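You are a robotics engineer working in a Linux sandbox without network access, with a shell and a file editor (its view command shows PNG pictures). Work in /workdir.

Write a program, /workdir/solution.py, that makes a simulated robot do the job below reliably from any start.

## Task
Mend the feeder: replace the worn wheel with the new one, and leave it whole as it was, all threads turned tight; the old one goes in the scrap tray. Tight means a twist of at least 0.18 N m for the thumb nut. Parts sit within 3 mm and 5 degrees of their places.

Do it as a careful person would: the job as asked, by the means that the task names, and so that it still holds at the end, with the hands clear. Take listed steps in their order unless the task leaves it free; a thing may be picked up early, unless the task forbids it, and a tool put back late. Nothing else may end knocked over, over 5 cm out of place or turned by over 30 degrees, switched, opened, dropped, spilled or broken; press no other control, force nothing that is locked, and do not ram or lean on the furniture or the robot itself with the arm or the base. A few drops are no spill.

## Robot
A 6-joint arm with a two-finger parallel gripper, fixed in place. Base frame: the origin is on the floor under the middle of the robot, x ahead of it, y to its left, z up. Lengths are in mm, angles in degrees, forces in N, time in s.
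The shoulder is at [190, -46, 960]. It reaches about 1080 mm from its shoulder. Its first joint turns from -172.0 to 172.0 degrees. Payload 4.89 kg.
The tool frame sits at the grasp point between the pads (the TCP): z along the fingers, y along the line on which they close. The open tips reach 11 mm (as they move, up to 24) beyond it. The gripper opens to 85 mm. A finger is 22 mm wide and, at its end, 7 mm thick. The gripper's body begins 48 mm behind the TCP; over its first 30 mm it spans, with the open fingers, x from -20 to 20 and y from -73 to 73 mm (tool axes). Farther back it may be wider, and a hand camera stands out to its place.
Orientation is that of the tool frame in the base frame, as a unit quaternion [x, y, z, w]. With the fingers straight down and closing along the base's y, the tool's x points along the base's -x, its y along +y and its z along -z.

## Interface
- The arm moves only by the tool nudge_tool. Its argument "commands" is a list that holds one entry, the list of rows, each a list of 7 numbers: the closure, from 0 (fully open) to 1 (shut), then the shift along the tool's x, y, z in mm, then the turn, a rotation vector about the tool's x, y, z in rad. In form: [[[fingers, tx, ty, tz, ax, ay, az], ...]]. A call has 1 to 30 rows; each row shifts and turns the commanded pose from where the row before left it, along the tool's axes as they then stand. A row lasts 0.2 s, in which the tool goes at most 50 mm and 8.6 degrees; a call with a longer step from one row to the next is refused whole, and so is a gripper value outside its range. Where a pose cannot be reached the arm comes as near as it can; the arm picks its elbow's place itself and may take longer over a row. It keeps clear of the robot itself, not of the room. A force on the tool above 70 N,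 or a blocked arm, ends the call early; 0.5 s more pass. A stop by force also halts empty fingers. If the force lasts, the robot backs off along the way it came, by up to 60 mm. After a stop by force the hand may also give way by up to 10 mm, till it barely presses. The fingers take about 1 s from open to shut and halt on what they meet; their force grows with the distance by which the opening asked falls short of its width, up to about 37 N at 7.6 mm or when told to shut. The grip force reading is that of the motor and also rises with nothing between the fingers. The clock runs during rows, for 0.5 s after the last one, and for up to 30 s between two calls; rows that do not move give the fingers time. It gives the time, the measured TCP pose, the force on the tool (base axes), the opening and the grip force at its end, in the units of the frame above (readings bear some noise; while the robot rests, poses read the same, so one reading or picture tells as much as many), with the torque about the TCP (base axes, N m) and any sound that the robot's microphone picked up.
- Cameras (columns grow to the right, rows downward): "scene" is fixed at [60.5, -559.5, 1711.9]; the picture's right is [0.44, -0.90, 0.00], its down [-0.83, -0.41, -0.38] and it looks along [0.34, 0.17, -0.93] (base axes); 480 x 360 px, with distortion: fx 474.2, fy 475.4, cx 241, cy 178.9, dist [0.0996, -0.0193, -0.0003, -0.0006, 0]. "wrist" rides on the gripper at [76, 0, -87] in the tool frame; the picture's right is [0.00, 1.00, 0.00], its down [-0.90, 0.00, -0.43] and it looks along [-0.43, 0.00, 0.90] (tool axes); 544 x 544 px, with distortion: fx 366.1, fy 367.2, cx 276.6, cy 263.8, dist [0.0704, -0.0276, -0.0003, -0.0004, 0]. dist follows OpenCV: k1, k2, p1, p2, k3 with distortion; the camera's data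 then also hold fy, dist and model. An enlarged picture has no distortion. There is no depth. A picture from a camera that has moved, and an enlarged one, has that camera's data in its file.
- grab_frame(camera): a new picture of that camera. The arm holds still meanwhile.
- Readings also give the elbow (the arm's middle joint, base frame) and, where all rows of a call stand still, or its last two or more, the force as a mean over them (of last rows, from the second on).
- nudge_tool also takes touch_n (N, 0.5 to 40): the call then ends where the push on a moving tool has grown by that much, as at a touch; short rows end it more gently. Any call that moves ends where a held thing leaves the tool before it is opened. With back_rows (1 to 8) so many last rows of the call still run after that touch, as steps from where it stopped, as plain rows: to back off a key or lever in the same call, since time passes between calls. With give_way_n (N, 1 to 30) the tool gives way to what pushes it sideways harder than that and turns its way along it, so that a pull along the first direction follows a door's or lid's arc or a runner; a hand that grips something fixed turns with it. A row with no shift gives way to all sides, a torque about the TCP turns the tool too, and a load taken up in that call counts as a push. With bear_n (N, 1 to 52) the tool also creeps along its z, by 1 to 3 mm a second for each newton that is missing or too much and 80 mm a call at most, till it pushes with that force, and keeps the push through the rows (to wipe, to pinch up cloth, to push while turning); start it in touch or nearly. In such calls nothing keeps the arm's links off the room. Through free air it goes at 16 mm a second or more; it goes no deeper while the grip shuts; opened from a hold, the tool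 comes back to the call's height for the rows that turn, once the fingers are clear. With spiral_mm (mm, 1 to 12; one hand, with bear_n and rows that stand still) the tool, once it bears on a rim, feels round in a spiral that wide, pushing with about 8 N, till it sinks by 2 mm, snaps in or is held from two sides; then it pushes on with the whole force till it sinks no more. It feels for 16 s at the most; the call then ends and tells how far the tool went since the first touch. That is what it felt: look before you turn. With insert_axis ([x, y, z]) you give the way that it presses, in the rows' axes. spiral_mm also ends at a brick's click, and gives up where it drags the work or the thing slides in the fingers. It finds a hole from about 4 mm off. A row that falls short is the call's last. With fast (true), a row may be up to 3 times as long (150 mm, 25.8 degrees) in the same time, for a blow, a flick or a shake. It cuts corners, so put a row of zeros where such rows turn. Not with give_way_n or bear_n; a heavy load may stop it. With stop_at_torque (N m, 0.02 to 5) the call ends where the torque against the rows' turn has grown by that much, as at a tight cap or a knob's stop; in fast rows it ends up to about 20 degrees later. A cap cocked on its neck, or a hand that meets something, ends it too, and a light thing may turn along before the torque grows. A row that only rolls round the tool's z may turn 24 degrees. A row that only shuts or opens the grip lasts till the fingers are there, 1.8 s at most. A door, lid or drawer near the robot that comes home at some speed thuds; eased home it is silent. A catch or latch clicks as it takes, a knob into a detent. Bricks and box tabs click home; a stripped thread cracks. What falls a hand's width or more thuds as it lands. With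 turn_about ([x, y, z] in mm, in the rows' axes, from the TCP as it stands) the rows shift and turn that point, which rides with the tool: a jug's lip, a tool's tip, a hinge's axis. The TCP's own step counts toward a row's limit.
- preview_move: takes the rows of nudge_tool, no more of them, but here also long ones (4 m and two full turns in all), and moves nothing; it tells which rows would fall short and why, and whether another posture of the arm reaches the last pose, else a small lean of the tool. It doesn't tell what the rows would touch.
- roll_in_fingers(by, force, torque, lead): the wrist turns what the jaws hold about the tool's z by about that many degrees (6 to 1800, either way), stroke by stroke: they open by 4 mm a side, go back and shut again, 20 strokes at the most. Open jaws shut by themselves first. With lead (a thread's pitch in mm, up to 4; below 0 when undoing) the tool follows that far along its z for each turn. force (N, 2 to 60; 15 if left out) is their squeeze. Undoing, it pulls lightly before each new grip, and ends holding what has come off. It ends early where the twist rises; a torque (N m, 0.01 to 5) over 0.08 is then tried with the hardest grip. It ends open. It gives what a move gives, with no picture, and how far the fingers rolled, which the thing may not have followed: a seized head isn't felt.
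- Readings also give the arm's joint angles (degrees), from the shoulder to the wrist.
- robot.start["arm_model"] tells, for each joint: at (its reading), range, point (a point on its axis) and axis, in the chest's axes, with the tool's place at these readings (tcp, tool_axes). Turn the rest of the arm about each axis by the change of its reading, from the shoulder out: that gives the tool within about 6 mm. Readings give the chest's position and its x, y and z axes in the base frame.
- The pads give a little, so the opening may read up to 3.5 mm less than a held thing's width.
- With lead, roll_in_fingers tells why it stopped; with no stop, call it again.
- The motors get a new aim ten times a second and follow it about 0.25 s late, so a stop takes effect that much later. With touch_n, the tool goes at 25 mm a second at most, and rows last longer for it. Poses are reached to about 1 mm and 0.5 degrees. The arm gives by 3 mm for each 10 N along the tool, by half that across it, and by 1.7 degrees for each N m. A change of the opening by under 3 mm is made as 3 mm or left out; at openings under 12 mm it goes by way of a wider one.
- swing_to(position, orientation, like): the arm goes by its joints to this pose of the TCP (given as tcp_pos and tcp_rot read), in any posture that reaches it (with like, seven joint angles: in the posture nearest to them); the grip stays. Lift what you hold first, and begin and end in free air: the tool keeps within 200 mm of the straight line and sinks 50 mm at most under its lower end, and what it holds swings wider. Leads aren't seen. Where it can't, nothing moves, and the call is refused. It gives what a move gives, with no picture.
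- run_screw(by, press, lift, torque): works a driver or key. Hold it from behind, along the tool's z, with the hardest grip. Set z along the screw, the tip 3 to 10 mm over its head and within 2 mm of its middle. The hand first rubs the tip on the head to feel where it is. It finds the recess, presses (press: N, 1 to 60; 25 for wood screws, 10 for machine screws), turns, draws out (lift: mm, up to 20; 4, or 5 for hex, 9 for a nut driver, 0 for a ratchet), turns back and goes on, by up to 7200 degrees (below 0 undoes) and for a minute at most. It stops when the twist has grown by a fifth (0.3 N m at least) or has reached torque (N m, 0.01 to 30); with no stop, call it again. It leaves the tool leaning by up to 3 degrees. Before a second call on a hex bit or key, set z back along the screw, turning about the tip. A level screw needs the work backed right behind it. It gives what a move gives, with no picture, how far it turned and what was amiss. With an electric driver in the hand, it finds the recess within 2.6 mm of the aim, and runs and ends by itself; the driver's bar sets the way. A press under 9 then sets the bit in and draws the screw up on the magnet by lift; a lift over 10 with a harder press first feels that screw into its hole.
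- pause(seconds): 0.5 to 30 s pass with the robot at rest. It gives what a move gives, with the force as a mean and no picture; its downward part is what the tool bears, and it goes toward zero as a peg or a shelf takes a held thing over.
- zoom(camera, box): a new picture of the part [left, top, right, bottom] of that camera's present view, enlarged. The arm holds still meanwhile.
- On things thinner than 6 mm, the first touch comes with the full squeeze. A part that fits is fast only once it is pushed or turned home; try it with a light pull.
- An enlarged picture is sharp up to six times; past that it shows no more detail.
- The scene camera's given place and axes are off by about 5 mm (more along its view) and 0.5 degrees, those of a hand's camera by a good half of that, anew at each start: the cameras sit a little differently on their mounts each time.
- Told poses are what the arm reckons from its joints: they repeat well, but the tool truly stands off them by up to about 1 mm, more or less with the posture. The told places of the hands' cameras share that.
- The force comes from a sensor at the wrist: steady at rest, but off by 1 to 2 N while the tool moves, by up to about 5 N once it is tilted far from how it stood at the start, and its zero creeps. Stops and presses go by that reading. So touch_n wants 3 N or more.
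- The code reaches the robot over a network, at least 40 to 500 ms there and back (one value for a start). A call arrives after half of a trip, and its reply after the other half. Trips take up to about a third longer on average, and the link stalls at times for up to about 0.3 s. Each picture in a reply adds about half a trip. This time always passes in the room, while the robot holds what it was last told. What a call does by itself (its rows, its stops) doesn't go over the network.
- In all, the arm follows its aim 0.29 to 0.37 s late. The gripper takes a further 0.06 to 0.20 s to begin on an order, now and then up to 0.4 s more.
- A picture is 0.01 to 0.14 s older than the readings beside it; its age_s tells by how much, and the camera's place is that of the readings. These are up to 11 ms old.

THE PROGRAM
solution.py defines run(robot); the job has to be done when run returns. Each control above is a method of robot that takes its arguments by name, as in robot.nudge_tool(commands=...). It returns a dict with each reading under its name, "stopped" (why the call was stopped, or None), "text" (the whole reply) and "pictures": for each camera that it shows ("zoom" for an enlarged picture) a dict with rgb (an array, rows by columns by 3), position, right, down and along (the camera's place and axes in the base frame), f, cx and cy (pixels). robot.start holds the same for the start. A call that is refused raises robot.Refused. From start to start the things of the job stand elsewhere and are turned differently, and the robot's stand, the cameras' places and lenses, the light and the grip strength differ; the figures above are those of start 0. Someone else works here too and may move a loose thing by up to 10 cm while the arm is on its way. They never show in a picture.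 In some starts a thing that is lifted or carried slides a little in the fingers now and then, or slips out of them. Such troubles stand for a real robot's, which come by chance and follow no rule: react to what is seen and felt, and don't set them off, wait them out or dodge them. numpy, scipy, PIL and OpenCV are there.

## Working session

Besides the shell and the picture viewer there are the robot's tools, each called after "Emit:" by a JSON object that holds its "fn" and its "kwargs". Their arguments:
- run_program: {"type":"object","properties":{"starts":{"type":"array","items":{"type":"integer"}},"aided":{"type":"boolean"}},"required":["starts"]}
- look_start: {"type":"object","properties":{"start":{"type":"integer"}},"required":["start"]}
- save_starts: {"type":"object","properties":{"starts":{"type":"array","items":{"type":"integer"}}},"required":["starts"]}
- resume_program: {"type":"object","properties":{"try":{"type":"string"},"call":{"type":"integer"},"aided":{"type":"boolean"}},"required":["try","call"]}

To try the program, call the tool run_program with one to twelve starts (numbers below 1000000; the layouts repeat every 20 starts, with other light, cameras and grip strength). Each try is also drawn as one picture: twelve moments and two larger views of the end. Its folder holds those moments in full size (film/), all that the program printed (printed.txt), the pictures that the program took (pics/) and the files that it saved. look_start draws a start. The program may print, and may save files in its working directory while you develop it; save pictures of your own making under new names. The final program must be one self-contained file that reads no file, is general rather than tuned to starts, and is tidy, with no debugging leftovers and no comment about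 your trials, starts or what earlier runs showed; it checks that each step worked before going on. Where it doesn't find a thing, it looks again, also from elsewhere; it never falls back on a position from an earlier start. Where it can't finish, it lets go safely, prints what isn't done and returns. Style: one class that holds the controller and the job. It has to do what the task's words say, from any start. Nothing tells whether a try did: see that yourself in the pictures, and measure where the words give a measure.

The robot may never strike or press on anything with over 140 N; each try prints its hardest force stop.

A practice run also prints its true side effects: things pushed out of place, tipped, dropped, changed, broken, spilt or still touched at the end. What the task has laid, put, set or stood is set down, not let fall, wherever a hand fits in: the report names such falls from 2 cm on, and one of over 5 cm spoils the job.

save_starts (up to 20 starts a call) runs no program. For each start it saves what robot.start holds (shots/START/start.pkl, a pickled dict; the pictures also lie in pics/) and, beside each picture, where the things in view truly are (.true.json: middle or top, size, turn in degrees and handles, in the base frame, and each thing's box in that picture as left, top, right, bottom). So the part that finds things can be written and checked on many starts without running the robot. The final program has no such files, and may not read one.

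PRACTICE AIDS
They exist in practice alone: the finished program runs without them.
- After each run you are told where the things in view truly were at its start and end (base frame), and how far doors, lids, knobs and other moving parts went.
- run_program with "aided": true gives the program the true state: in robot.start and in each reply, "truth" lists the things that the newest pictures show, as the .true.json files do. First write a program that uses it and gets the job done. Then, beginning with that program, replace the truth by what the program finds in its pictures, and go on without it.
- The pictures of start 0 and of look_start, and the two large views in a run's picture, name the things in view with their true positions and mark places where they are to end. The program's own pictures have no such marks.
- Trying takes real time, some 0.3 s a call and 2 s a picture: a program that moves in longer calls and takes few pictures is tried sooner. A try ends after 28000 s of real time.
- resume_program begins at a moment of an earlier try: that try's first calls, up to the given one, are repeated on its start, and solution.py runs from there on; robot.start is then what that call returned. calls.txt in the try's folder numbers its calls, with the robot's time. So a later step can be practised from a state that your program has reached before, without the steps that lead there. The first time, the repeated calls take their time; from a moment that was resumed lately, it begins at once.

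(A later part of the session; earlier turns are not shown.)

```bash
cd /workdir && cat src/20_vision.py
```

```text
    # ------------------------------------------------------------------ pictures

    def as_view(self, picture, on_hand=True):
        """A picture with its camera's data. The hand camera's pose is reckoned from the tool's, so
        that what it shows lies in the frame in which the arm is moved."""
        told = self.robot.start["pictures"]["wrist"] if on_hand else picture
        left, _, right = np.linalg.svd(np.array([told["right"], told["down"], told["along"]], float).T)
        view = Record(rgb=np.asarray(picture["rgb"], np.float32), place=np.array(told["position"], float),
                      axes=left @ right, focal=np.array([picture["f"], picture.get("fy", picture["f"])]),
                      middle=np.array([picture["cx"], picture["cy"]]),
                      dist=np.array(picture.get("dist", np.zeros(5)), float), on_hand=on_hand,
                      tcp=self.hand_place(), tool=self.hand_turn(), clear=np.ones(picture["rgb"].shape[:2], np.uint8))
        if on_hand:
            moved = view.tool @ Rotation.from_quat(self.robot.start["tcp_rot"]).as_matrix().T
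            view.place = view.tcp + moved @ (view.place - self.robot.start["tcp_pos"])
            view.axes = moved @ view.axes
        return view

    def look(self, camera="wrist"):
        self.rest(1)
        view = self.as_view(self.robot.grab_frame(camera=camera)["pictures"][camera], camera == "wrist")
        if view.on_hand:
            view.clear -= self.silhouette(view, [view.tcp + solid @ view.tool.T for solid in self.hand_solids()])
        return view

    def look_closely(self, point, radius):
        """An enlarged picture of a point's surroundings."""
        self.rest(1)
        view = self.as_view(self.robot.start["pictures"]["wrist"])
        half = radius * view.focal[0] / np.linalg.norm(point - view.place)
        middle = np.clip(self.project(view, point), half, np.array(view.rgb.shape[1::-1]) - half)
        box = [int(edge) for edge in np.r_[middle - half, middle + half]]
        return self.as_view(self.robot.zoom(camera="wrist", box=box)["pictures"]["zoom"])

    def camera(self, view):
        """Where a view's camera truly is, and its axes."""
        if not view.on_hand:
            return view.place, view.axes
        skew = Rotation.from_rotvec(view.tool @ self.mount_error[3:]).as_matrix()
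        return view.place + view.tool @ self.mount_error[:3], skew @ view.axes

    @staticmethod
    def distort(view, rays):
        k1, k2, p1, p2, k3 = view.dist
        x, y = rays[..., 0], rays[..., 1]
        r2 = np.minimum(x * x + y * y, 1.5)
        radial = 1.0 + r2 * (k1 + r2 * (k2 + r2 * k3))
        return np.stack([x * radial + 2 * p1 * x * y + p2 * (r2 + 2 * x * x),
                         y * radial + 2 * p2 * x * y + p1 * (r2 + 2 * y * y)], -1)

    def project(self, view, points):
        place, axes = self.camera(view)
        local = (points - place) @ axes
        rays = np.clip(local[..., :2] / np.maximum(local[..., 2:], 1e-3), -5.0, 5.0)
        return self.distort(view, rays) * view.focal + view.middle

    def meet(self, view, pixels, origin, normal=UP):
        """The points where the rays through pixels meet a plane."""
        place, axes = self.camera(view)
        seen = (pixels - view.middle) / view.focal
        rays = seen
        for _ in range(6):
            rays = rays + seen - self.distort(view, rays)
        rays = np.concatenate([rays, np.ones_like(rays[..., :1])], -1) @ axes.T
        return place + rays * (((origin - place) @ normal) / (rays @ normal))[..., None]

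    @staticmethod
    def sample(image, pixels):
        pixels = pixels.astype(np.float32)
        return cv2.remap(image, pixels[..., 0], pixels[..., 1], cv2.INTER_LINEAR, borderMode=cv2.BORDER_REPLICATE)

    def silhouette(self, view, solids):
        """The pixels of a view that convex solids, each given by its corners, cover."""
        covered = np.zeros_like(view.clear)
        for solid in solids:
            cv2.fillConvexPoly(covered, cv2.convexHull(np.round(self.project(view, solid)).astype(np.int32)), 1)
        return covered

    @staticmethod
    def box(xs, ys, zs):
        return np.array([(x, y, z) for x in xs for y in ys for z in zs], float)

    @staticmethod
    def disc(width):
        return cv2.getStructuringElement(cv2.MORPH_ELLIPSE, (int(width) | 1,) * 2)

    def hand_solids(self):
        """What the hand camera sees of the hand and its load, with a margin, in the tool frame."""
        inner, tip = self.now["opening"] / 2.0 - 2.0, self.tip_reach(self.now["opening"]) + 3.0
        solids = [np.array([(x, side * y, z) for x in (-14.0, 14.0) for y, z in corners])
                  for side in (-1.0, 1.0)
                  for corners in ([(inner, tip), (inner + 16, tip), (inner + 30, tip - 42), (inner, tip - 42)],
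                                  [(inner, tip - 34), (inner + 30, tip - 30), (80, -38), (80, -70), (12, -70)])]
        solids.append(self.box((-22.0, 22.0), (-45.0, 45.0), (-48.0, -70.0)))
        if self.held:
            sides = [np.array([-1.0, 1.0]) * (size / 2.0 + 5.0) for size in (self.held.length, self.held.width)]
            solids.append(self.hold.offset + self.box(*sides, (-5.0, self.held.height + 6.0)))
        return solids

    @staticmethod
    def tip_reach(opening):
        """How far the finger tips reach beyond the TCP."""
        return np.interp(opening, [0.0, 20.0, 40.0, 60.0, 85.0], [TIP_REACH, 23.8, 22.3, 19.0, 11.0])

    @staticmethod
    def in_picture(view, pixels):
        return np.all((pixels > 2.0) & (pixels < np.array(view.clear.shape[::-1]) - 3.0), -1)

    def plan_view(self, view, middle, half, cell):
        """A view redrawn from straight above on the level plane through middle."""
        steps = np.arange(-round(half / cell), round(half / cell) + 1) * cell
        points = middle + np.stack([*np.meshgrid(steps, steps), np.zeros((len(steps), len(steps)))], -1)
        pixels = self.project(view, points)
        seen = (self.sample(view.clear, pixels) > 0) & self.in_picture(view, pixels)
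        return Record(rgb=self.sample(view.rgb, pixels), seen=seen, points=points, cell=cell)

    @staticmethod
    def tints(rgb):
        """The logarithms of red and of blue over green, which shade leaves much as they are."""
        light = np.log(rgb + 4.0)
        return light[..., 0] - light[..., 1], light[..., 2] - light[..., 1]

    def colour_mask(self, rgb, colour):
        red, blue = self.tints(cv2.GaussianBlur(rgb, (0, 0), 0.7))
        if colour == "blue":
            usual = self.bench_tints if self.bench_tints is not None else (np.median(red), np.median(blue))
            bluer = np.where(rgb[..., 2] > 150, 0.28, 0.4)
            return (blue - red > usual[1] - usual[0] + bluer) & (blue > usual[1] + 0.15) & (rgb[..., 2] > 30)
        if colour == "orange":
            return (red > 0.4) & (red < 1.1) & (blue < -0.7) & (rgb[..., 0] > 50)
        return (red > 0.7) & (red + blue > 0.3) & (rgb[..., 0] > 35)

    # ------------------------------------------------------------------ outlines

    @staticmethod
    def outline(part, bore_only=False):
        """The edges of a part's top face: points in its plane, their outward normals, the group of
        edges that each belongs to (0 for the rims of holes) and how ill-defined the edge is there."""
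        def circle(along, width, outward):
            angles = np.linspace(0.0, 2.0 * np.pi, int(width * 4), endpoint=False)
            normals = np.c_[np.cos(angles), np.sin(angles)]
            return np.c_[normals * width / 2.0 + [along, 0.0], normals * outward]

        holes, edges = [circle(0.0, part.bore, -1.0)], []
        if part is COVER:
            half_length, half_width = (np.array([part.length, part.width]) - part.rounding) / 2.0
            for side in (-1.0, 1.0):
                holes.append(circle(side * STUD_OFFSET, part.stud_bore, -1.0))
                edges.append([(x * half_length, side * half_width, 0.0, side) for x in np.linspace(-0.95, 0.95, 50)])
                edges.append([(side * half_length, y * half_width, side, 0.0) for y in np.linspace(-0.85, 0.85, 24)])
        elif not bore_only:
            edges.append(circle(0.0, part.face, 1.0))
        both = np.vstack(holes + edges)
        outer = np.arange(len(both)) >= len(np.vstack(holes))
        return Record(points=both[:, :2], normals=both[:, 2:], group=outer.astype(int), rounding=part.rounding * outer)

    @staticmethod
    def drawn(curves, eye, rounding):
        """The outline that curves, each given as points and whether they are in sight, have from an
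        eye; drawn in the level plane through the origin."""
        points, normals, groups = [], [], []
        for group, (curve, in_sight) in enumerate(curves):
            flat = ((curve * eye[2] - curve[:, 2:] * eye) / (eye[2] - curve[:, 2:]))[:, :2]
            along = np.gradient(flat, axis=0)
            points.append(flat[in_sight])
            normals.append((along[:, ::-1] * [1.0, -1.0] / np.linalg.norm(along, axis=1, keepdims=True))[in_sight])
            groups.append(np.full(len(points[-1]), group))
        group = np.concatenate(groups)
        return Record(points=np.vstack(points), normals=np.vstack(normals), group=group,
                      rounding=np.full(len(group), rounding))

    @staticmethod
    def ring(width, spacing):
        angles = np.arange(0.0, 2.0 * np.pi, 2.0 * spacing / width)
        return width / 2.0 * np.c_[np.cos(angles), np.sin(angles)]

    def inverted_outline(self, view, nut, top):
        """The edges of a nut that stands on its head: the bore, the collar and the head's rim."""
        rims = [(self.ring(width, 0.8), z) for width, z in ((nut.bore, 0.0), (COLLAR_WIDTH, 0.0), (nut.face, -nut.collar))]
        return self.drawn([(np.insert(rim, 2, z, 1), slice(None)) for rim, z in rims], view.place - top, nut.rounding)

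    def lying_outline(self, view, part, centre, yaw, pitch=0.0, knurled=False):
        """The edges in sight of a ring that lies on its side, its foot pointing along yaw and raised by
        pitch. The centre is that of the part without its collar."""
        tipped = Rotation.from_euler("y", -pitch, degrees=True).as_matrix()
        eye = (view.place - centre) @ self.spin(yaw) @ tipped
        half = (part.height - part.collar) / 2.0
        drums = [(-half, half, part.width)] + [(half, half + part.collar, COLLAR_WIDTH)] * bool(part.collar)
        curves = [np.insert(self.ring(part.bore, 1.2), 0, x, 1) for x in (-half, half + part.collar)]
        for first, last, width in drums:
            curves += [np.insert(self.ring(width, 1.2), 0, x, 1) for x in (first, last) if x != half or first < 0.0]
            ridges = np.arange(-45.0, 46.0, 15.0) if knurled and first < 0.0 else []
            for angle in np.arctan2(eye[2], eye[1]) + np.radians([-90.0, *ridges, 90.0]):
                side = width / 2.0 * np.array([np.cos(angle), np.sin(angle)])
                curves.append(np.linspace(np.r_[first + 0.8, side], np.r_[last - 0.8, side], int(last - first) + 2))

        def in_sight(curve):
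            rays = curve[:, None] + np.arange(0.5, 26.0, 0.5)[:, None] * eye / np.linalg.norm(eye)
            return ~np.any([(rays[..., 0] > first) & (rays[..., 0] < last)
                            & (np.hypot(rays[..., 1], rays[..., 2]) < width / 2.0 - 0.01)
                            for first, last, width in drums], (0, 2))

        outline = self.drawn([(curve @ tipped.T, in_sight(curve)) for curve in curves], tipped @ eye,
                             0.1 + 1.5 * part.rounding)
        outline.pitch = pitch
        return outline

    def match(self, plan, outlines):
        """For each outline, given with its yaw, and each cell of a plan view: how well the edges around
        the cell run along that outline (-1 to 1)."""
        light = cv2.GaussianBlur(np.sqrt(plan.rgb + 4.0), (0, 0), 0.9)
        dy, dx = np.gradient(light, axis=(0, 1))
        weight = (plan.seen / ((dx * dx + dy * dy).sum(2) + 0.01)).astype(np.float32)
        fields = [weight * field.sum(2) for field in (dx * dx - dy * dy, 2.0 * dx * dy)]
        scores = np.zeros((len(outlines), *weight.shape), np.float32)
        for score, (outline, yaw) in zip(scores, outlines):
            turn = self.spin(yaw)[:2, :2]
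            columns, rows = np.round(turn @ outline.points.T / plan.cell).astype(int)
            reach = max(np.abs(columns).max(), np.abs(rows).max())
            x, y = turn @ outline.normals.T
            for field, wanted in zip(fields, (x * x - y * y, 2.0 * x * y)):
                kernel = np.zeros((2 * reach + 1, 2 * reach + 1), np.float32)
                np.add.at(kernel, (rows + reach, columns + reach), wanted / len(wanted))
                score += cv2.filter2D(field, -1, kernel, borderType=cv2.BORDER_CONSTANT)
        return scores

    def likely_places(self, view, outlines, near, radius, least_score=0.25):
        """The places, within radius of a point and at its height, whose edges run most like one of
        the outlines; the best first."""
        size = np.linalg.norm(outlines[0][0].points, axis=1).max()
        cell = max(0.3, radius / 400.0, 0.8 * np.linalg.norm(near - view.place) / view.focal[0])
        plan = self.plan_view(view, near, radius + size + 2.0, cell)
        scores = self.match(plan, outlines)
        score = scores.max(0) * (np.linalg.norm(plan.points - near, axis=2) <= radius)
        peaks = np.argwhere((score == ndimage.maximum_filter(score, int(min(size, 12.0) / cell))) & (score > least_score))
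        return [(plan.points[row, column], *outlines[np.argmax(scores[:, row, column])])
                for row, column in sorted(peaks, key=lambda peak: -score[tuple(peak)])]

    def edge_pixels(self, view, outline, centre, turn, reach):
        """The pixel of the sharpest colour step within reach of each point of an outline, and
        whether there is a clear step at all."""
        steps = np.linspace(-1.6 * reach, 1.6 * reach, 49)
        pixel_size = np.linalg.norm(centre - view.place) / view.focal[0]

        def pixels_at(shifts):
            flat = outline.points[:, None] + shifts[..., None] * outline.normals[:, None]
            return self.project(view, centre + flat @ turn[:, :2].T)

        blur = max(0.6 * pixel_size, 0.08) / (steps[1] - steps[0])
        profile = self.sample(cv2.GaussianBlur(view.rgb, (0, 0), 0.7), pixels_at(steps[None, :]))
        slope = np.linalg.norm(ndimage.gaussian_filter1d(profile, blur, 1, order=1, mode="nearest"), axis=2) * blur
        best = np.argmax(slope * (np.abs(steps) <= reach) * (1.0 - 0.4 * (steps / reach) ** 2), 1)
        each = np.arange(len(best))
        for _ in range(3):
            best = np.clip(best - 1 + np.argmax([slope[each, best + k] for k in (-1, 0, 1)], 0), 2, len(steps) - 3)
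        before, peak, after = (slope[each, best + k] for k in (-1, 0, 1))
        fraction = 0.5 * (after - before) / np.maximum(2.0 * peak - before - after, 1e-6)
        found = pixels_at((steps[best] + np.clip(fraction, -0.5, 0.5) * (steps[1] - steps[0]))[:, None])[:, 0]
        return found, self.in_picture(view, found) & (peak > 0.8) & (peak >= np.maximum(before, after))

    def edge_misses(self, view, pixels, outline, centre, turn):
        """How far the edges found at pixels lie outside an outline."""
        flat = (self.meet(view, pixels, centre, turn[:, 2]) - centre) @ turn[:, :2]
        return ((flat - outline.points) * outline.normals).sum(1)

    def fit_outline(self, view, outline, pose, slack):
        """Fits an outline to a view. pose gives its centre and axes for a set of changes, which are
        expected to be about as large as slack. The fit's share tells how much of the outline was
        found, and its least share how much of the worst group of edges."""
        changes, slack = np.zeros(len(slack)), np.array(slack)
        pixel_size = np.linalg.norm(pose(changes)[0] - view.place) / view.focal[0]
        for reach in (2.0, 1.2, 0.7, 0.6):
            pixels, clear = self.edge_pixels(view, outline, *pose(changes),
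                                             max(reach + outline.rounding.max(), 2.0 * pixel_size))
            blur = np.hypot(max(0.25 * pixel_size, 0.12 * reach), outline.rounding)

            def misses(trial):
                return self.edge_misses(view, pixels, outline, *pose(trial)) * clear / blur

            changes = least_squares(lambda trial: np.r_[misses(trial), trial / slack], changes,
                                    loss="cauchy", x_scale=slack, max_nfev=15).x
        found = clear & (np.abs(misses(changes)) < 2.5)
        centre, turn = pose(changes)
        return Record(centre=centre, turn=turn, yaw=np.degrees(np.arctan2(turn[1, 0], turn[0, 0])), changes=changes,
                      view=view, outline=outline, pixels=pixels, found=found, share=found.mean(),
                      least_share=min(found[outline.group == group].mean() for group in np.unique(outline.group)))

    def fit_face(self, view, start, outline, yaw, tilt=(0.0, 0.0), depth_slack=4.0, tilt_slack=0.01):
        """Fits the outline of a face that is tilted about so much; its height follows from its size in
        the picture."""
        ray = start - self.camera(view)[0]

        def pose(changes):
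            turn = Rotation.from_euler("xyz", np.r_[tilt, yaw] + changes[3:], degrees=True).as_matrix()
            return start + np.r_[changes[:2], 0.0] + changes[2] * ray / ray[2], turn

        return self.fit_outline(view, outline, pose, [3.0, 3.0, depth_slack, tilt_slack, tilt_slack, 4.0])

    def fit_silhouette(self, view, plate, tilt):
        """Turns and shifts a block of the cover's size, from a first tilt, till it just covers a patch.
        Gives the middle of its top face, its tilt and yaw, and the mean miss."""
        block = self.box(*[(-size / 2.0, size / 2.0) for size in (COVER.length, COVER.width)], (-COVER.height, 0.0))
        scale = np.linalg.norm(plate.centre - view.place) / view.focal[0]
        mask = np.zeros_like(view.clear)
        mask[tuple(plate.pixels.T[::-1])] = 1
        border = max(cv2.findContours(mask, cv2.RETR_EXTERNAL, cv2.CHAIN_APPROX_NONE)[0], key=len)[:, 0]
        border = border[::len(border) // 100 + 1]

        def misses(pose):
            corners = self.project(view, pose[:3] + Rotation.from_euler("xyz", pose[3:], degrees=True).apply(block))
            corners = corners[cv2.convexHull(corners.astype(np.float32), returnPoints=False)[:, 0]]
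            normals = (np.roll(corners, -1, 0) - corners)[:, ::-1] * [1.0, -1.0]
            outside = ((border[:, None] - corners) * normals).sum(2) / (np.linalg.norm(normals, axis=1) + 1e-6)
            return outside.max(1) * scale

        first = np.r_[plate.centre, tilt, plate.yaw]
        changes = np.array([60.0, 60.0, 120.0, 45.0, 45.0, 30.0])
        fit = least_squares(lambda pose: np.r_[misses(pose), 2.0 * (pose - first) / changes], first,
                            bounds=(first - changes, first + changes), loss="soft_l1", f_scale=0.4, max_nfev=40)
        return Record(centre=fit.x[:3], tilt=fit.x[3:5], yaw=fit.x[5], miss=np.abs(misses(fit.x)).mean())
```

```bash
cd /workdir && cat src/10_motion.py src/30_feeder.py
```

```text
    # ------------------------------------------------------------------ the arm's geometry

    @staticmethod
    def heading(yaw):
        return np.array([np.cos(np.radians(yaw)), np.sin(np.radians(yaw)), 0.0])

    @staticmethod
    def spin(yaw):
        return Rotation.from_euler("z", yaw, degrees=True).as_matrix()

    @classmethod
    def attitude(cls, yaw, lean=0.0):
        """The tool's axes with the fingers down and the camera looking along yaw. A lean swings
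        the finger tips away from the camera's side."""
        tipped = Rotation.from_euler("y", 180.0 - lean, degrees=True).as_matrix()
        return cls.spin(yaw) @ tipped

    def hand_place(self):
        return np.array(self.now["tcp_pos"], float)

    def hand_turn(self):
        return Rotation.from_quat(self.now["tcp_rot"]).as_matrix()

    def hand_angles(self):
        """The commanded yaw, counted on through full turns as the wrist is wound, and lean."""
        joints = self.now["joint angles"]
        wound = joints[0] - joints[6]
        yaw = np.degrees(np.arctan2(-self.aim[0, 1], self.aim[1, 1]))
        lean = np.degrees(np.arctan2(self.aim[:, 2] @ self.heading(yaw), -self.aim[2, 2]))
        return wound + (yaw - wound + 180.0) % 360.0 - 180.0, lean

    def bearing(self, place):
        """The direction of a place from the arm's first joint."""
        pivot = self.robot.start["arm_model"]["point"][0]
        return np.degrees(np.arctan2(place[1] - pivot[1], place[0] - pivot[0]))

    def forward(self, joints):
        """The joints' points and axes, and the tool's place and axes, at these joint angles."""
        model = self.robot.start["arm_model"]
        turn = np.array(self.robot.start["chest axes"], float).T
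        shift = np.array(self.robot.start["chest position"], float)
        changes = np.radians(joints - np.array(model["at"]))
        steps = Rotation.from_rotvec(np.array(model["axis"]) * changes[:, None]).as_matrix()
        points, axes = [], []
        for point, axis, step in zip(np.array(model["point"]), np.array(model["axis"]), steps):
            points.append(shift + turn @ point)
            axes.append(turn @ axis)
            turn = turn @ step
            shift = points[-1] - turn @ point
        return np.array(points), np.array(axes), shift + turn @ model["tcp"], turn @ np.array(model["tool_axes"]).T

    def posture(self, place, yaw, lean=0.0):
        """The joint angles for a tool pose, or None where the arm does not reach it with ease."""
        wanted = self.attitude(yaw, lean)
        base = self.bearing(place) - 12.0
        joints = np.array([base, 25.0, 0.0, 85.0, 110.0, 90.0, base - yaw])
        for _ in range(25):
            points, axes, tcp, turn = self.forward(joints)
            miss = np.r_[place - tcp, 300.0 * Rotation.from_matrix(wanted @ turn.T).as_rotvec()]
            if np.linalg.norm(miss) < 1.0:
                limits = np.array(self.robot.start["arm_model"]["range"])
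                inside = np.all((joints >= limits[:, 0]) & (joints <= limits[:, 1]))
                easy = 18.0 < joints[3] < 145.0 and 20.0 < joints[5] < 160.0 and abs(joints[6]) < WRIST_RANGE
                return joints if inside and easy else None
            slopes = np.c_[np.cross(axes, tcp - points), 300.0 * axes].T
            change = np.degrees(slopes.T @ np.linalg.solve(slopes @ slopes.T + 100.0 * np.eye(6), miss))
            joints = joints + change * min(1.0, 25.0 / np.abs(change).max())
        return None

    def unwound(self, place, yaw):
        """The same yaw, by full turns as near as can be to the middle of the wrist's range."""
        middle = self.bearing(place) - 12.0
        return middle + (yaw - middle + 180.0) % 360.0 - 180.0

    # ------------------------------------------------------------------ moving

    def send(self, rows, **options):
        """Runs rows and keeps track of the commanded axes. Tells whether all rows ran."""
        rows = [[self.closure] + [float(value) for value in row] for row in rows]
        self.now = self.robot.nudge_tool(commands=[rows], **options)
        stopped = self.now["stopped"]
        for row in rows:
            self.aim = self.aim @ Rotation.from_rotvec(row[4:]).as_matrix()
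        drift = Rotation.from_matrix(self.aim.T @ self.hand_turn())
        fell_short = "out of reach" in self.now["text"]
        if stopped or fell_short or "bear_n" in options:
            self.aim = self.hand_turn()
        else:
            self.aim = self.aim @ Rotation.from_rotvec(0.25 * drift.as_rotvec()).as_matrix()
        if self.held and (self.now["opening"] < self.hold.width - 6.0 or "left the tool" in str(stopped)):
            part, self.held = self.held, None
            self.last_seen[part.name] = Record(centre=self.hand_place(), yaw=self.hand_angles()[0] + self.hold.flip)
            raise InterruptedError(f"the {part.name} slipped out of the fingers")
        if stopped and not options:
            raise InterruptedError(f"the arm was stopped: {stopped}")
        if fell_short and not stopped and drift.magnitude() > np.radians(3.0):
            raise InterruptedError("the arm fell short of its aim")
        return not stopped

    def follow(self, poses, **options):
        """Goes through poses, one row each. Tells whether it got to the last."""
        place, turn, rows = self.hand_place(), self.aim, []
        for next_place, next_turn in poses:
            shift = np.round(turn.T @ (next_place - place), 1)
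            twist = np.round(Rotation.from_matrix(turn.T @ next_turn).as_rotvec(), 3)
            place, turn = place + turn @ shift, turn @ Rotation.from_rotvec(twist).as_matrix()
            rows.append(np.r_[shift, twist])
        return all(self.send(rows[first:first + 30], **options) for first in range(0, len(rows), 30))

    def move(self, place, yaw=None, lean=None, step=35.0, **options):
        """Goes straight to a pose, by rows of at most step mm."""
        start, angles = self.hand_place(), np.array(self.hand_angles())
        change = np.array([0.0 if yaw is None else yaw - angles[0], 0.0 if lean is None else lean - angles[1]])
        count = int(np.ceil(max(np.linalg.norm(place - start) / step, np.linalg.norm(change) / 7.5, 1.0)))
        shares = np.arange(1, count + 1) / count
        return self.follow([(start + s * (place - start), self.attitude(*(angles + s * change))) for s in shares],
                           **options)

    def move_to_height(self, height, step=25.0, **options):
        return self.move(np.r_[self.hand_place()[:2], height], step=step, **options)

    def travel(self, place, yaw, lean=0.0):
        """Goes to a pose. Where the direct way leads out of reach, the hand turns upright and nearer to the robot."""
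        start, end = np.r_[self.hand_place(), self.hand_angles()], np.r_[place, yaw, lean]
        if self.map and any(self.posture(pose[:3], *pose[3:]) is None for pose in np.linspace(start, end, 7)[1:-1]):
            nearer = (start[:3] + place) / 2.0 - 70.0 * self.heading(self.bearing(start[:3] + place))
            for turn in (start[3], yaw):
                nearer[2] += max(0.0, 20.0 - self.headroom(nearer, turn, margin=10, floor=14.0))
                self.cross_to(nearer, turn, 0.0)
        self.cross_to(place, yaw, lean)

    def cross_to(self, place, yaw, lean):
        """Goes to a pose, over whatever stands in the way, and feels its way down where room is scarce.
        A part is carried as low as the way allows, so that it does not fall far if it slips."""
        start, end = np.r_[self.hand_place(), self.hand_angles()], np.r_[place, yaw, lean]
        span = max(np.linalg.norm((end - start)[:2]), 2.0 * np.linalg.norm((end - start)[3:]))
        path = np.linspace(start, end, int(span / 6.0) + 2)
        along = np.linspace(0.0, span, len(path))
        lowest = np.array([pose[2] + 8.0 - self.headroom(pose[:3], *pose[3:], margin=10, floor=14.0) for pose in path])
        lowest = np.minimum(lowest, self.bench + SURVEY_HEIGHT)
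        roomy = max(lowest[-1], end[2])
        if not self.held:
            lowest = np.maximum(lowest, np.maximum(path[:, 2], self.bench + CLEAR_HEIGHT))
            roomy = max(roomy, self.bench + CLEAR_HEIGHT)
        lowest[[0, -1]] = np.maximum(lowest, path[:, 2])[[0, -1]]
        path[:, 2] = np.max(lowest - 2.0 * np.abs(along[:, None] - along), 1)
        step = 16.0 if self.held else 40.0
        if path[0, 2] > start[2] + 2.0:
            self.move_to_height(path[0, 2], step=0.7 * step)
        legs = np.diff(path, axis=0)
        rows = np.cumsum(np.r_[0.0, np.maximum(np.linalg.norm(legs[:, :3], axis=1) / step,
                                               np.linalg.norm(legs[:, 3:], axis=1) / 7.0)])
        stops = np.linspace(0.0, rows[-1], int(rows[-1]) + 2)[1:]
        poses = np.transpose([np.interp(stops, rows, column) for column in path.T])
        self.follow([(pose[:3], self.attitude(*pose[3:])) for pose in poses])
        if path[-1, 2] > roomy + 1.0:
            self.move(np.r_[place[:2], roomy], yaw, lean, step=0.7 * step)
        if roomy > end[2] + 1.0 and not self.move(place, yaw, lean, step=5.0, touch_n=6.0):
            raise InterruptedError("the hand met something on its way down")

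    def centre_on(self, target, within, offset=np.zeros(3)):
        """Trims the pose until a point that rides with the tool stands over the target."""
        for _ in range(4):
            miss = (target - self.hand_place() - self.hand_turn() @ offset) * [1.0, 1.0, 0.0]
            if np.linalg.norm(miss) < within:
                return
            self.move(self.hand_place() + miss)

    def open_to(self, width):
        self.held = None
        self.closure = float(np.clip(1.0 - width / FULL_OPENING, 0.0, 1.0))
        self.send([np.zeros(6)])

    def roll(self, degrees, rows=1, **options):
        """Turns the tool about its own axis, clockwise from above, by so much in each row."""
        return self.send([[0.0, 0.0, 0.0, 0.0, 0.0, round(np.radians(degrees), 3)]] * rows, **options)

    def rest(self, rows):
        self.send([np.zeros(6)] * rows)

    # ------------------------------------------------------------------ finding the feeder

    def patches(self, view, mask, height):
        """The patches of a mask, taken to lie at a height, each with the rectangle around it."""
        labels, _ = ndimage.label(mask & (view.clear > 0))
        found = []
        for index, box in enumerate(ndimage.find_objects(labels), 1):
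            pixels = np.argwhere(labels[box] == index)[:, ::-1] + [box[1].start, box[0].start]
            if len(pixels) >= 25:
                flat = self.meet(view, pixels.astype(float), height * UP)[:, :2]
                middle, size, yaw = cv2.minAreaRect(flat.astype(np.float32))
                found.append(Record(centre=np.r_[middle, height], yaw=yaw + (90.0 if size[1] > size[0] else 0.0),
                                    length=max(size), width=min(size), pixels=pixels))
        return found

    def blue_plates(self, view, height):
        """Blue patches of about the cover's size."""
        return [patch for patch in self.patches(view, self.colour_mask(view.rgb, "blue"), height)
                if 50.0 < patch.length < 190.0 and 5.0 < patch.width < 100.0]

    def feeder_guesses(self, view):
        """Places in a view that look like the feeder, the likeliest first. Its drawings on the
        leaflet look much the same, but they are smaller and have bright paper all round."""
        orange = self.colour_mask(view.rgb, "orange")
        guesses = []
        for plate in self.blue_plates(view, self.bench + COVER.seat + COVER.height):
            middle = plate.pixels.mean(0)
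            size = COVER.length * view.focal[0] / np.linalg.norm(plate.centre - view.place)
            rows, columns = np.indices(orange.shape)
            distance = np.hypot(columns - middle[0], rows - middle[1]) / size
            if orange[distance < 0.7].mean() > 0.01 and 420.0 < np.linalg.norm(plate.centre[:2]) < 1150.0:
                around = view.rgb[(distance > 0.8) & (distance < 1.3)].mean(1)
                paper = np.percentile(around, 35) / np.percentile(view.rgb.mean(2), 97)
                guesses.append((paper + abs(np.log(plate.length / COVER.length)), plate))
        return [plate for _, plate in sorted(guesses, key=lambda guess: guess[0])]

    def overlook(self, point, height=SURVEY_HEIGHT, turn=0.0):
        """A picture of a point's surroundings, from above it or from as near as the arm gets. The camera
        stands on the robot's side of the point, or turned round it by so much."""
        bearing = self.bearing(point)
        for yaw, back in [(bearing + turn, 0)] + [(bearing, back) for back in range(0, 700, 25)]:
            place = np.r_[point[:2], self.bench + height] - back * self.heading(yaw)
            lean = min(np.degrees(np.arctan2(0.6 * back, height + 90.0)), 30.0)
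            place[2] += max(0.0, 15.0 - self.headroom(place, yaw, lean, margin=10))
            place[2] = min(place[2], self.bench + SURVEY_HEIGHT)
            if self.posture(place, yaw, lean) is not None:
                self.travel(place, yaw, lean)
                break
        view = self.look()
        if self.map:
            self.chart(view)
        return view

    def stud(self, side, height=0.0):
        """A point on the axis of the stud on one side (-1 or 1), or of the shaft (0)."""
        return np.r_[self.feeder.centre[:2], self.bench + height] + side * STUD_OFFSET * self.heading(self.feeder.yaw)

    def find_nuts(self, view, centre, yaw, radius):
        """The rims of both nuts' bores on a feeder near a place, or None."""
        cell = max(0.4, 0.8 * np.linalg.norm(centre - view.place) / view.focal[0])
        plan = self.plan_view(view, centre, radius + 75.0, cell)
        score = self.match(plan, [(self.outline(NUT), 0.0)])[0]
        near = np.linalg.norm(plan.points - centre, axis=2) <= radius
        best = (-1.0,)
        for turn in np.arange(-12.0, 12.1, 1.0):
            for scale in (0.96, 0.98, 1.0, 1.02, 1.04):
                arm = scale * STUD_OFFSET * self.heading(yaw + turn)
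                cells = np.round(arm[1::-1] / cell).astype(int)
                both = np.minimum(np.roll(score, cells, (0, 1)), np.roll(score, -cells, (0, 1))) * near
                if both.max() > best[0]:
                    best = (both.max(), plan.points[np.unravel_index(np.argmax(both), both.shape)], arm)
        faces = [self.fit_face(view, best[1] + side * best[2], self.outline(NUT), 0.0) for side in (-1.0, 1.0)]
        if best[0] < 0.25 or min(face.share for face in faces) < 0.45:
            return None
        starts = [self.meet(view, self.project(view, face.centre), centre) for face in faces]
        return [self.fit_face(view, start, self.outline(NUT, bore_only=True), 0.0) for start in starts]

    def try_feeder(self, guess):
        """Looks whether a guess is the feeder; if so, notes where it stands."""
        view = self.overlook(guess.centre)
        top = self.bench + NUT.seat + NUT.height
        for plate in self.feeder_guesses(view):
            if abs(plate.length - COVER.length) < 18.0:
                fits = self.find_nuts(view, np.r_[plate.centre[:2], top], plate.yaw, 25.0)
                if fits:
                    across = fits[1].centre - fits[0].centre
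                    self.feeder = Record(centre=np.r_[(fits[0].centre + fits[1].centre)[:2] / 2.0, top],
                                         yaw=np.degrees(np.arctan2(across[1], across[0])))
                    if (self.feeder.yaw - self.bearing(plate.centre)) % 360.0 < 180.0:
                        self.feeder.yaw += 180.0
                    self.feeder.facing = self.unwound(plate.centre, self.feeder.yaw + 90.0)
                    return True
        return False

    def locate_feeder(self):
        self.open_to(FULL_OPENING)
        self.move_to_height(max(self.hand_place()[2], self.bench + SURVEY_HEIGHT))
        for _ in range(2):
            if any(self.try_feeder(guess) for guess in self.feeder_guesses(self.look("scene"))[:6]):
                return
        start = self.bearing(self.hand_place())
        for bearing in sorted(range(-120, 121, 30), key=lambda angle: abs(angle - start)):
            view = self.overlook(680.0 * self.heading(bearing))
            if any(self.try_feeder(guess) for guess in self.feeder_guesses(view)[:2]):
                return
        raise RuntimeError("the feeder was not found")

    def measure_feeder(self):
        """Finds the studs and the hand camera's true seat from several views of the nuts. Such
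        views leave the height open, so a finger tip feels for that."""
        sights = []
        for turn, above in ((0.0, 170.0), (0.0, 55.0), (-90.0, 60.0), (-140.0, 110.0), (90.0, 60.0), (140.0, 110.0)):
            place, yaw = self.feeder.centre + above * UP, self.feeder.facing + turn
            if self.posture(place, yaw) is not None:
                self.travel(place, yaw)
                bores = self.find_nuts(self.look(), self.feeder.centre, self.feeder.yaw, 22.0)
                sights += [(turn, side, bore) for side, bore in zip((-1.0, 1.0), bores or []) if bore.share > 0.6]
        if len({turn for turn, _, _ in sights}) < 3:
            raise InterruptedError("the nuts were not seen from enough sides")
        self.adjust(sights, height_slack=30.0)
        self.open_to(0.0)
        self.travel(self.stud(1.0, NUT.seat + NUT.height + TIP_REACH + 16.0), self.feeder.facing)
        if self.move_to_height(self.hand_place()[2] - 32.0, step=1.5, touch_n=3.0):
            raise InterruptedError("the nut was not felt where it was seen")
        self.rest(3)
        self.feeder.centre[2] = self.hand_place()[2] - TIP_REACH
        self.adjust(sights, height_slack=0.01)
        self.move_to_height(self.bench + CLEAR_HEIGHT)

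    def adjust(self, sights, height_slack):
        """Fits the feeder's pose and the camera's seat to the rims of the nuts' bores as they were seen."""
        centre, yaw = self.feeder.centre.copy(), self.feeder.yaw
        slack = np.r_[[5.0] * 3, [0.007] * 3, 30.0, 30.0, height_slack, 10.0]

        def misses(changes):
            self.mount_error = changes[:6]
            offsets = []
            for _, side, bore in sights:
                nut = centre + changes[6:9] + side * STUD_OFFSET * self.heading(yaw + changes[9])
                outside = self.edge_misses(bore.view, bore.pixels, bore.outline, nut, bore.turn)
                shift_and_size = np.c_[bore.outline.normals, np.ones(len(outside))]
                offsets.append(np.linalg.lstsq(shift_and_size[bore.found], outside[bore.found], rcond=None)[0])
            return np.array(offsets)[:, :2].ravel()

        changes = least_squares(lambda trial: np.r_[misses(trial) / 0.2, trial / slack],
                                np.r_[self.mount_error, np.zeros(4)], x_scale=slack, loss="soft_l1").x
        if np.percentile(np.abs(misses(changes)), 75) > 0.5:
            raise InterruptedError("the views of the feeder do not agree")
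        self.feeder.centre, self.feeder.yaw = centre + changes[6:9], yaw + changes[9]
        self.feeder.facing += changes[9]
        self.bench = self.feeder.centre[2] - NUT.seat - NUT.height
```

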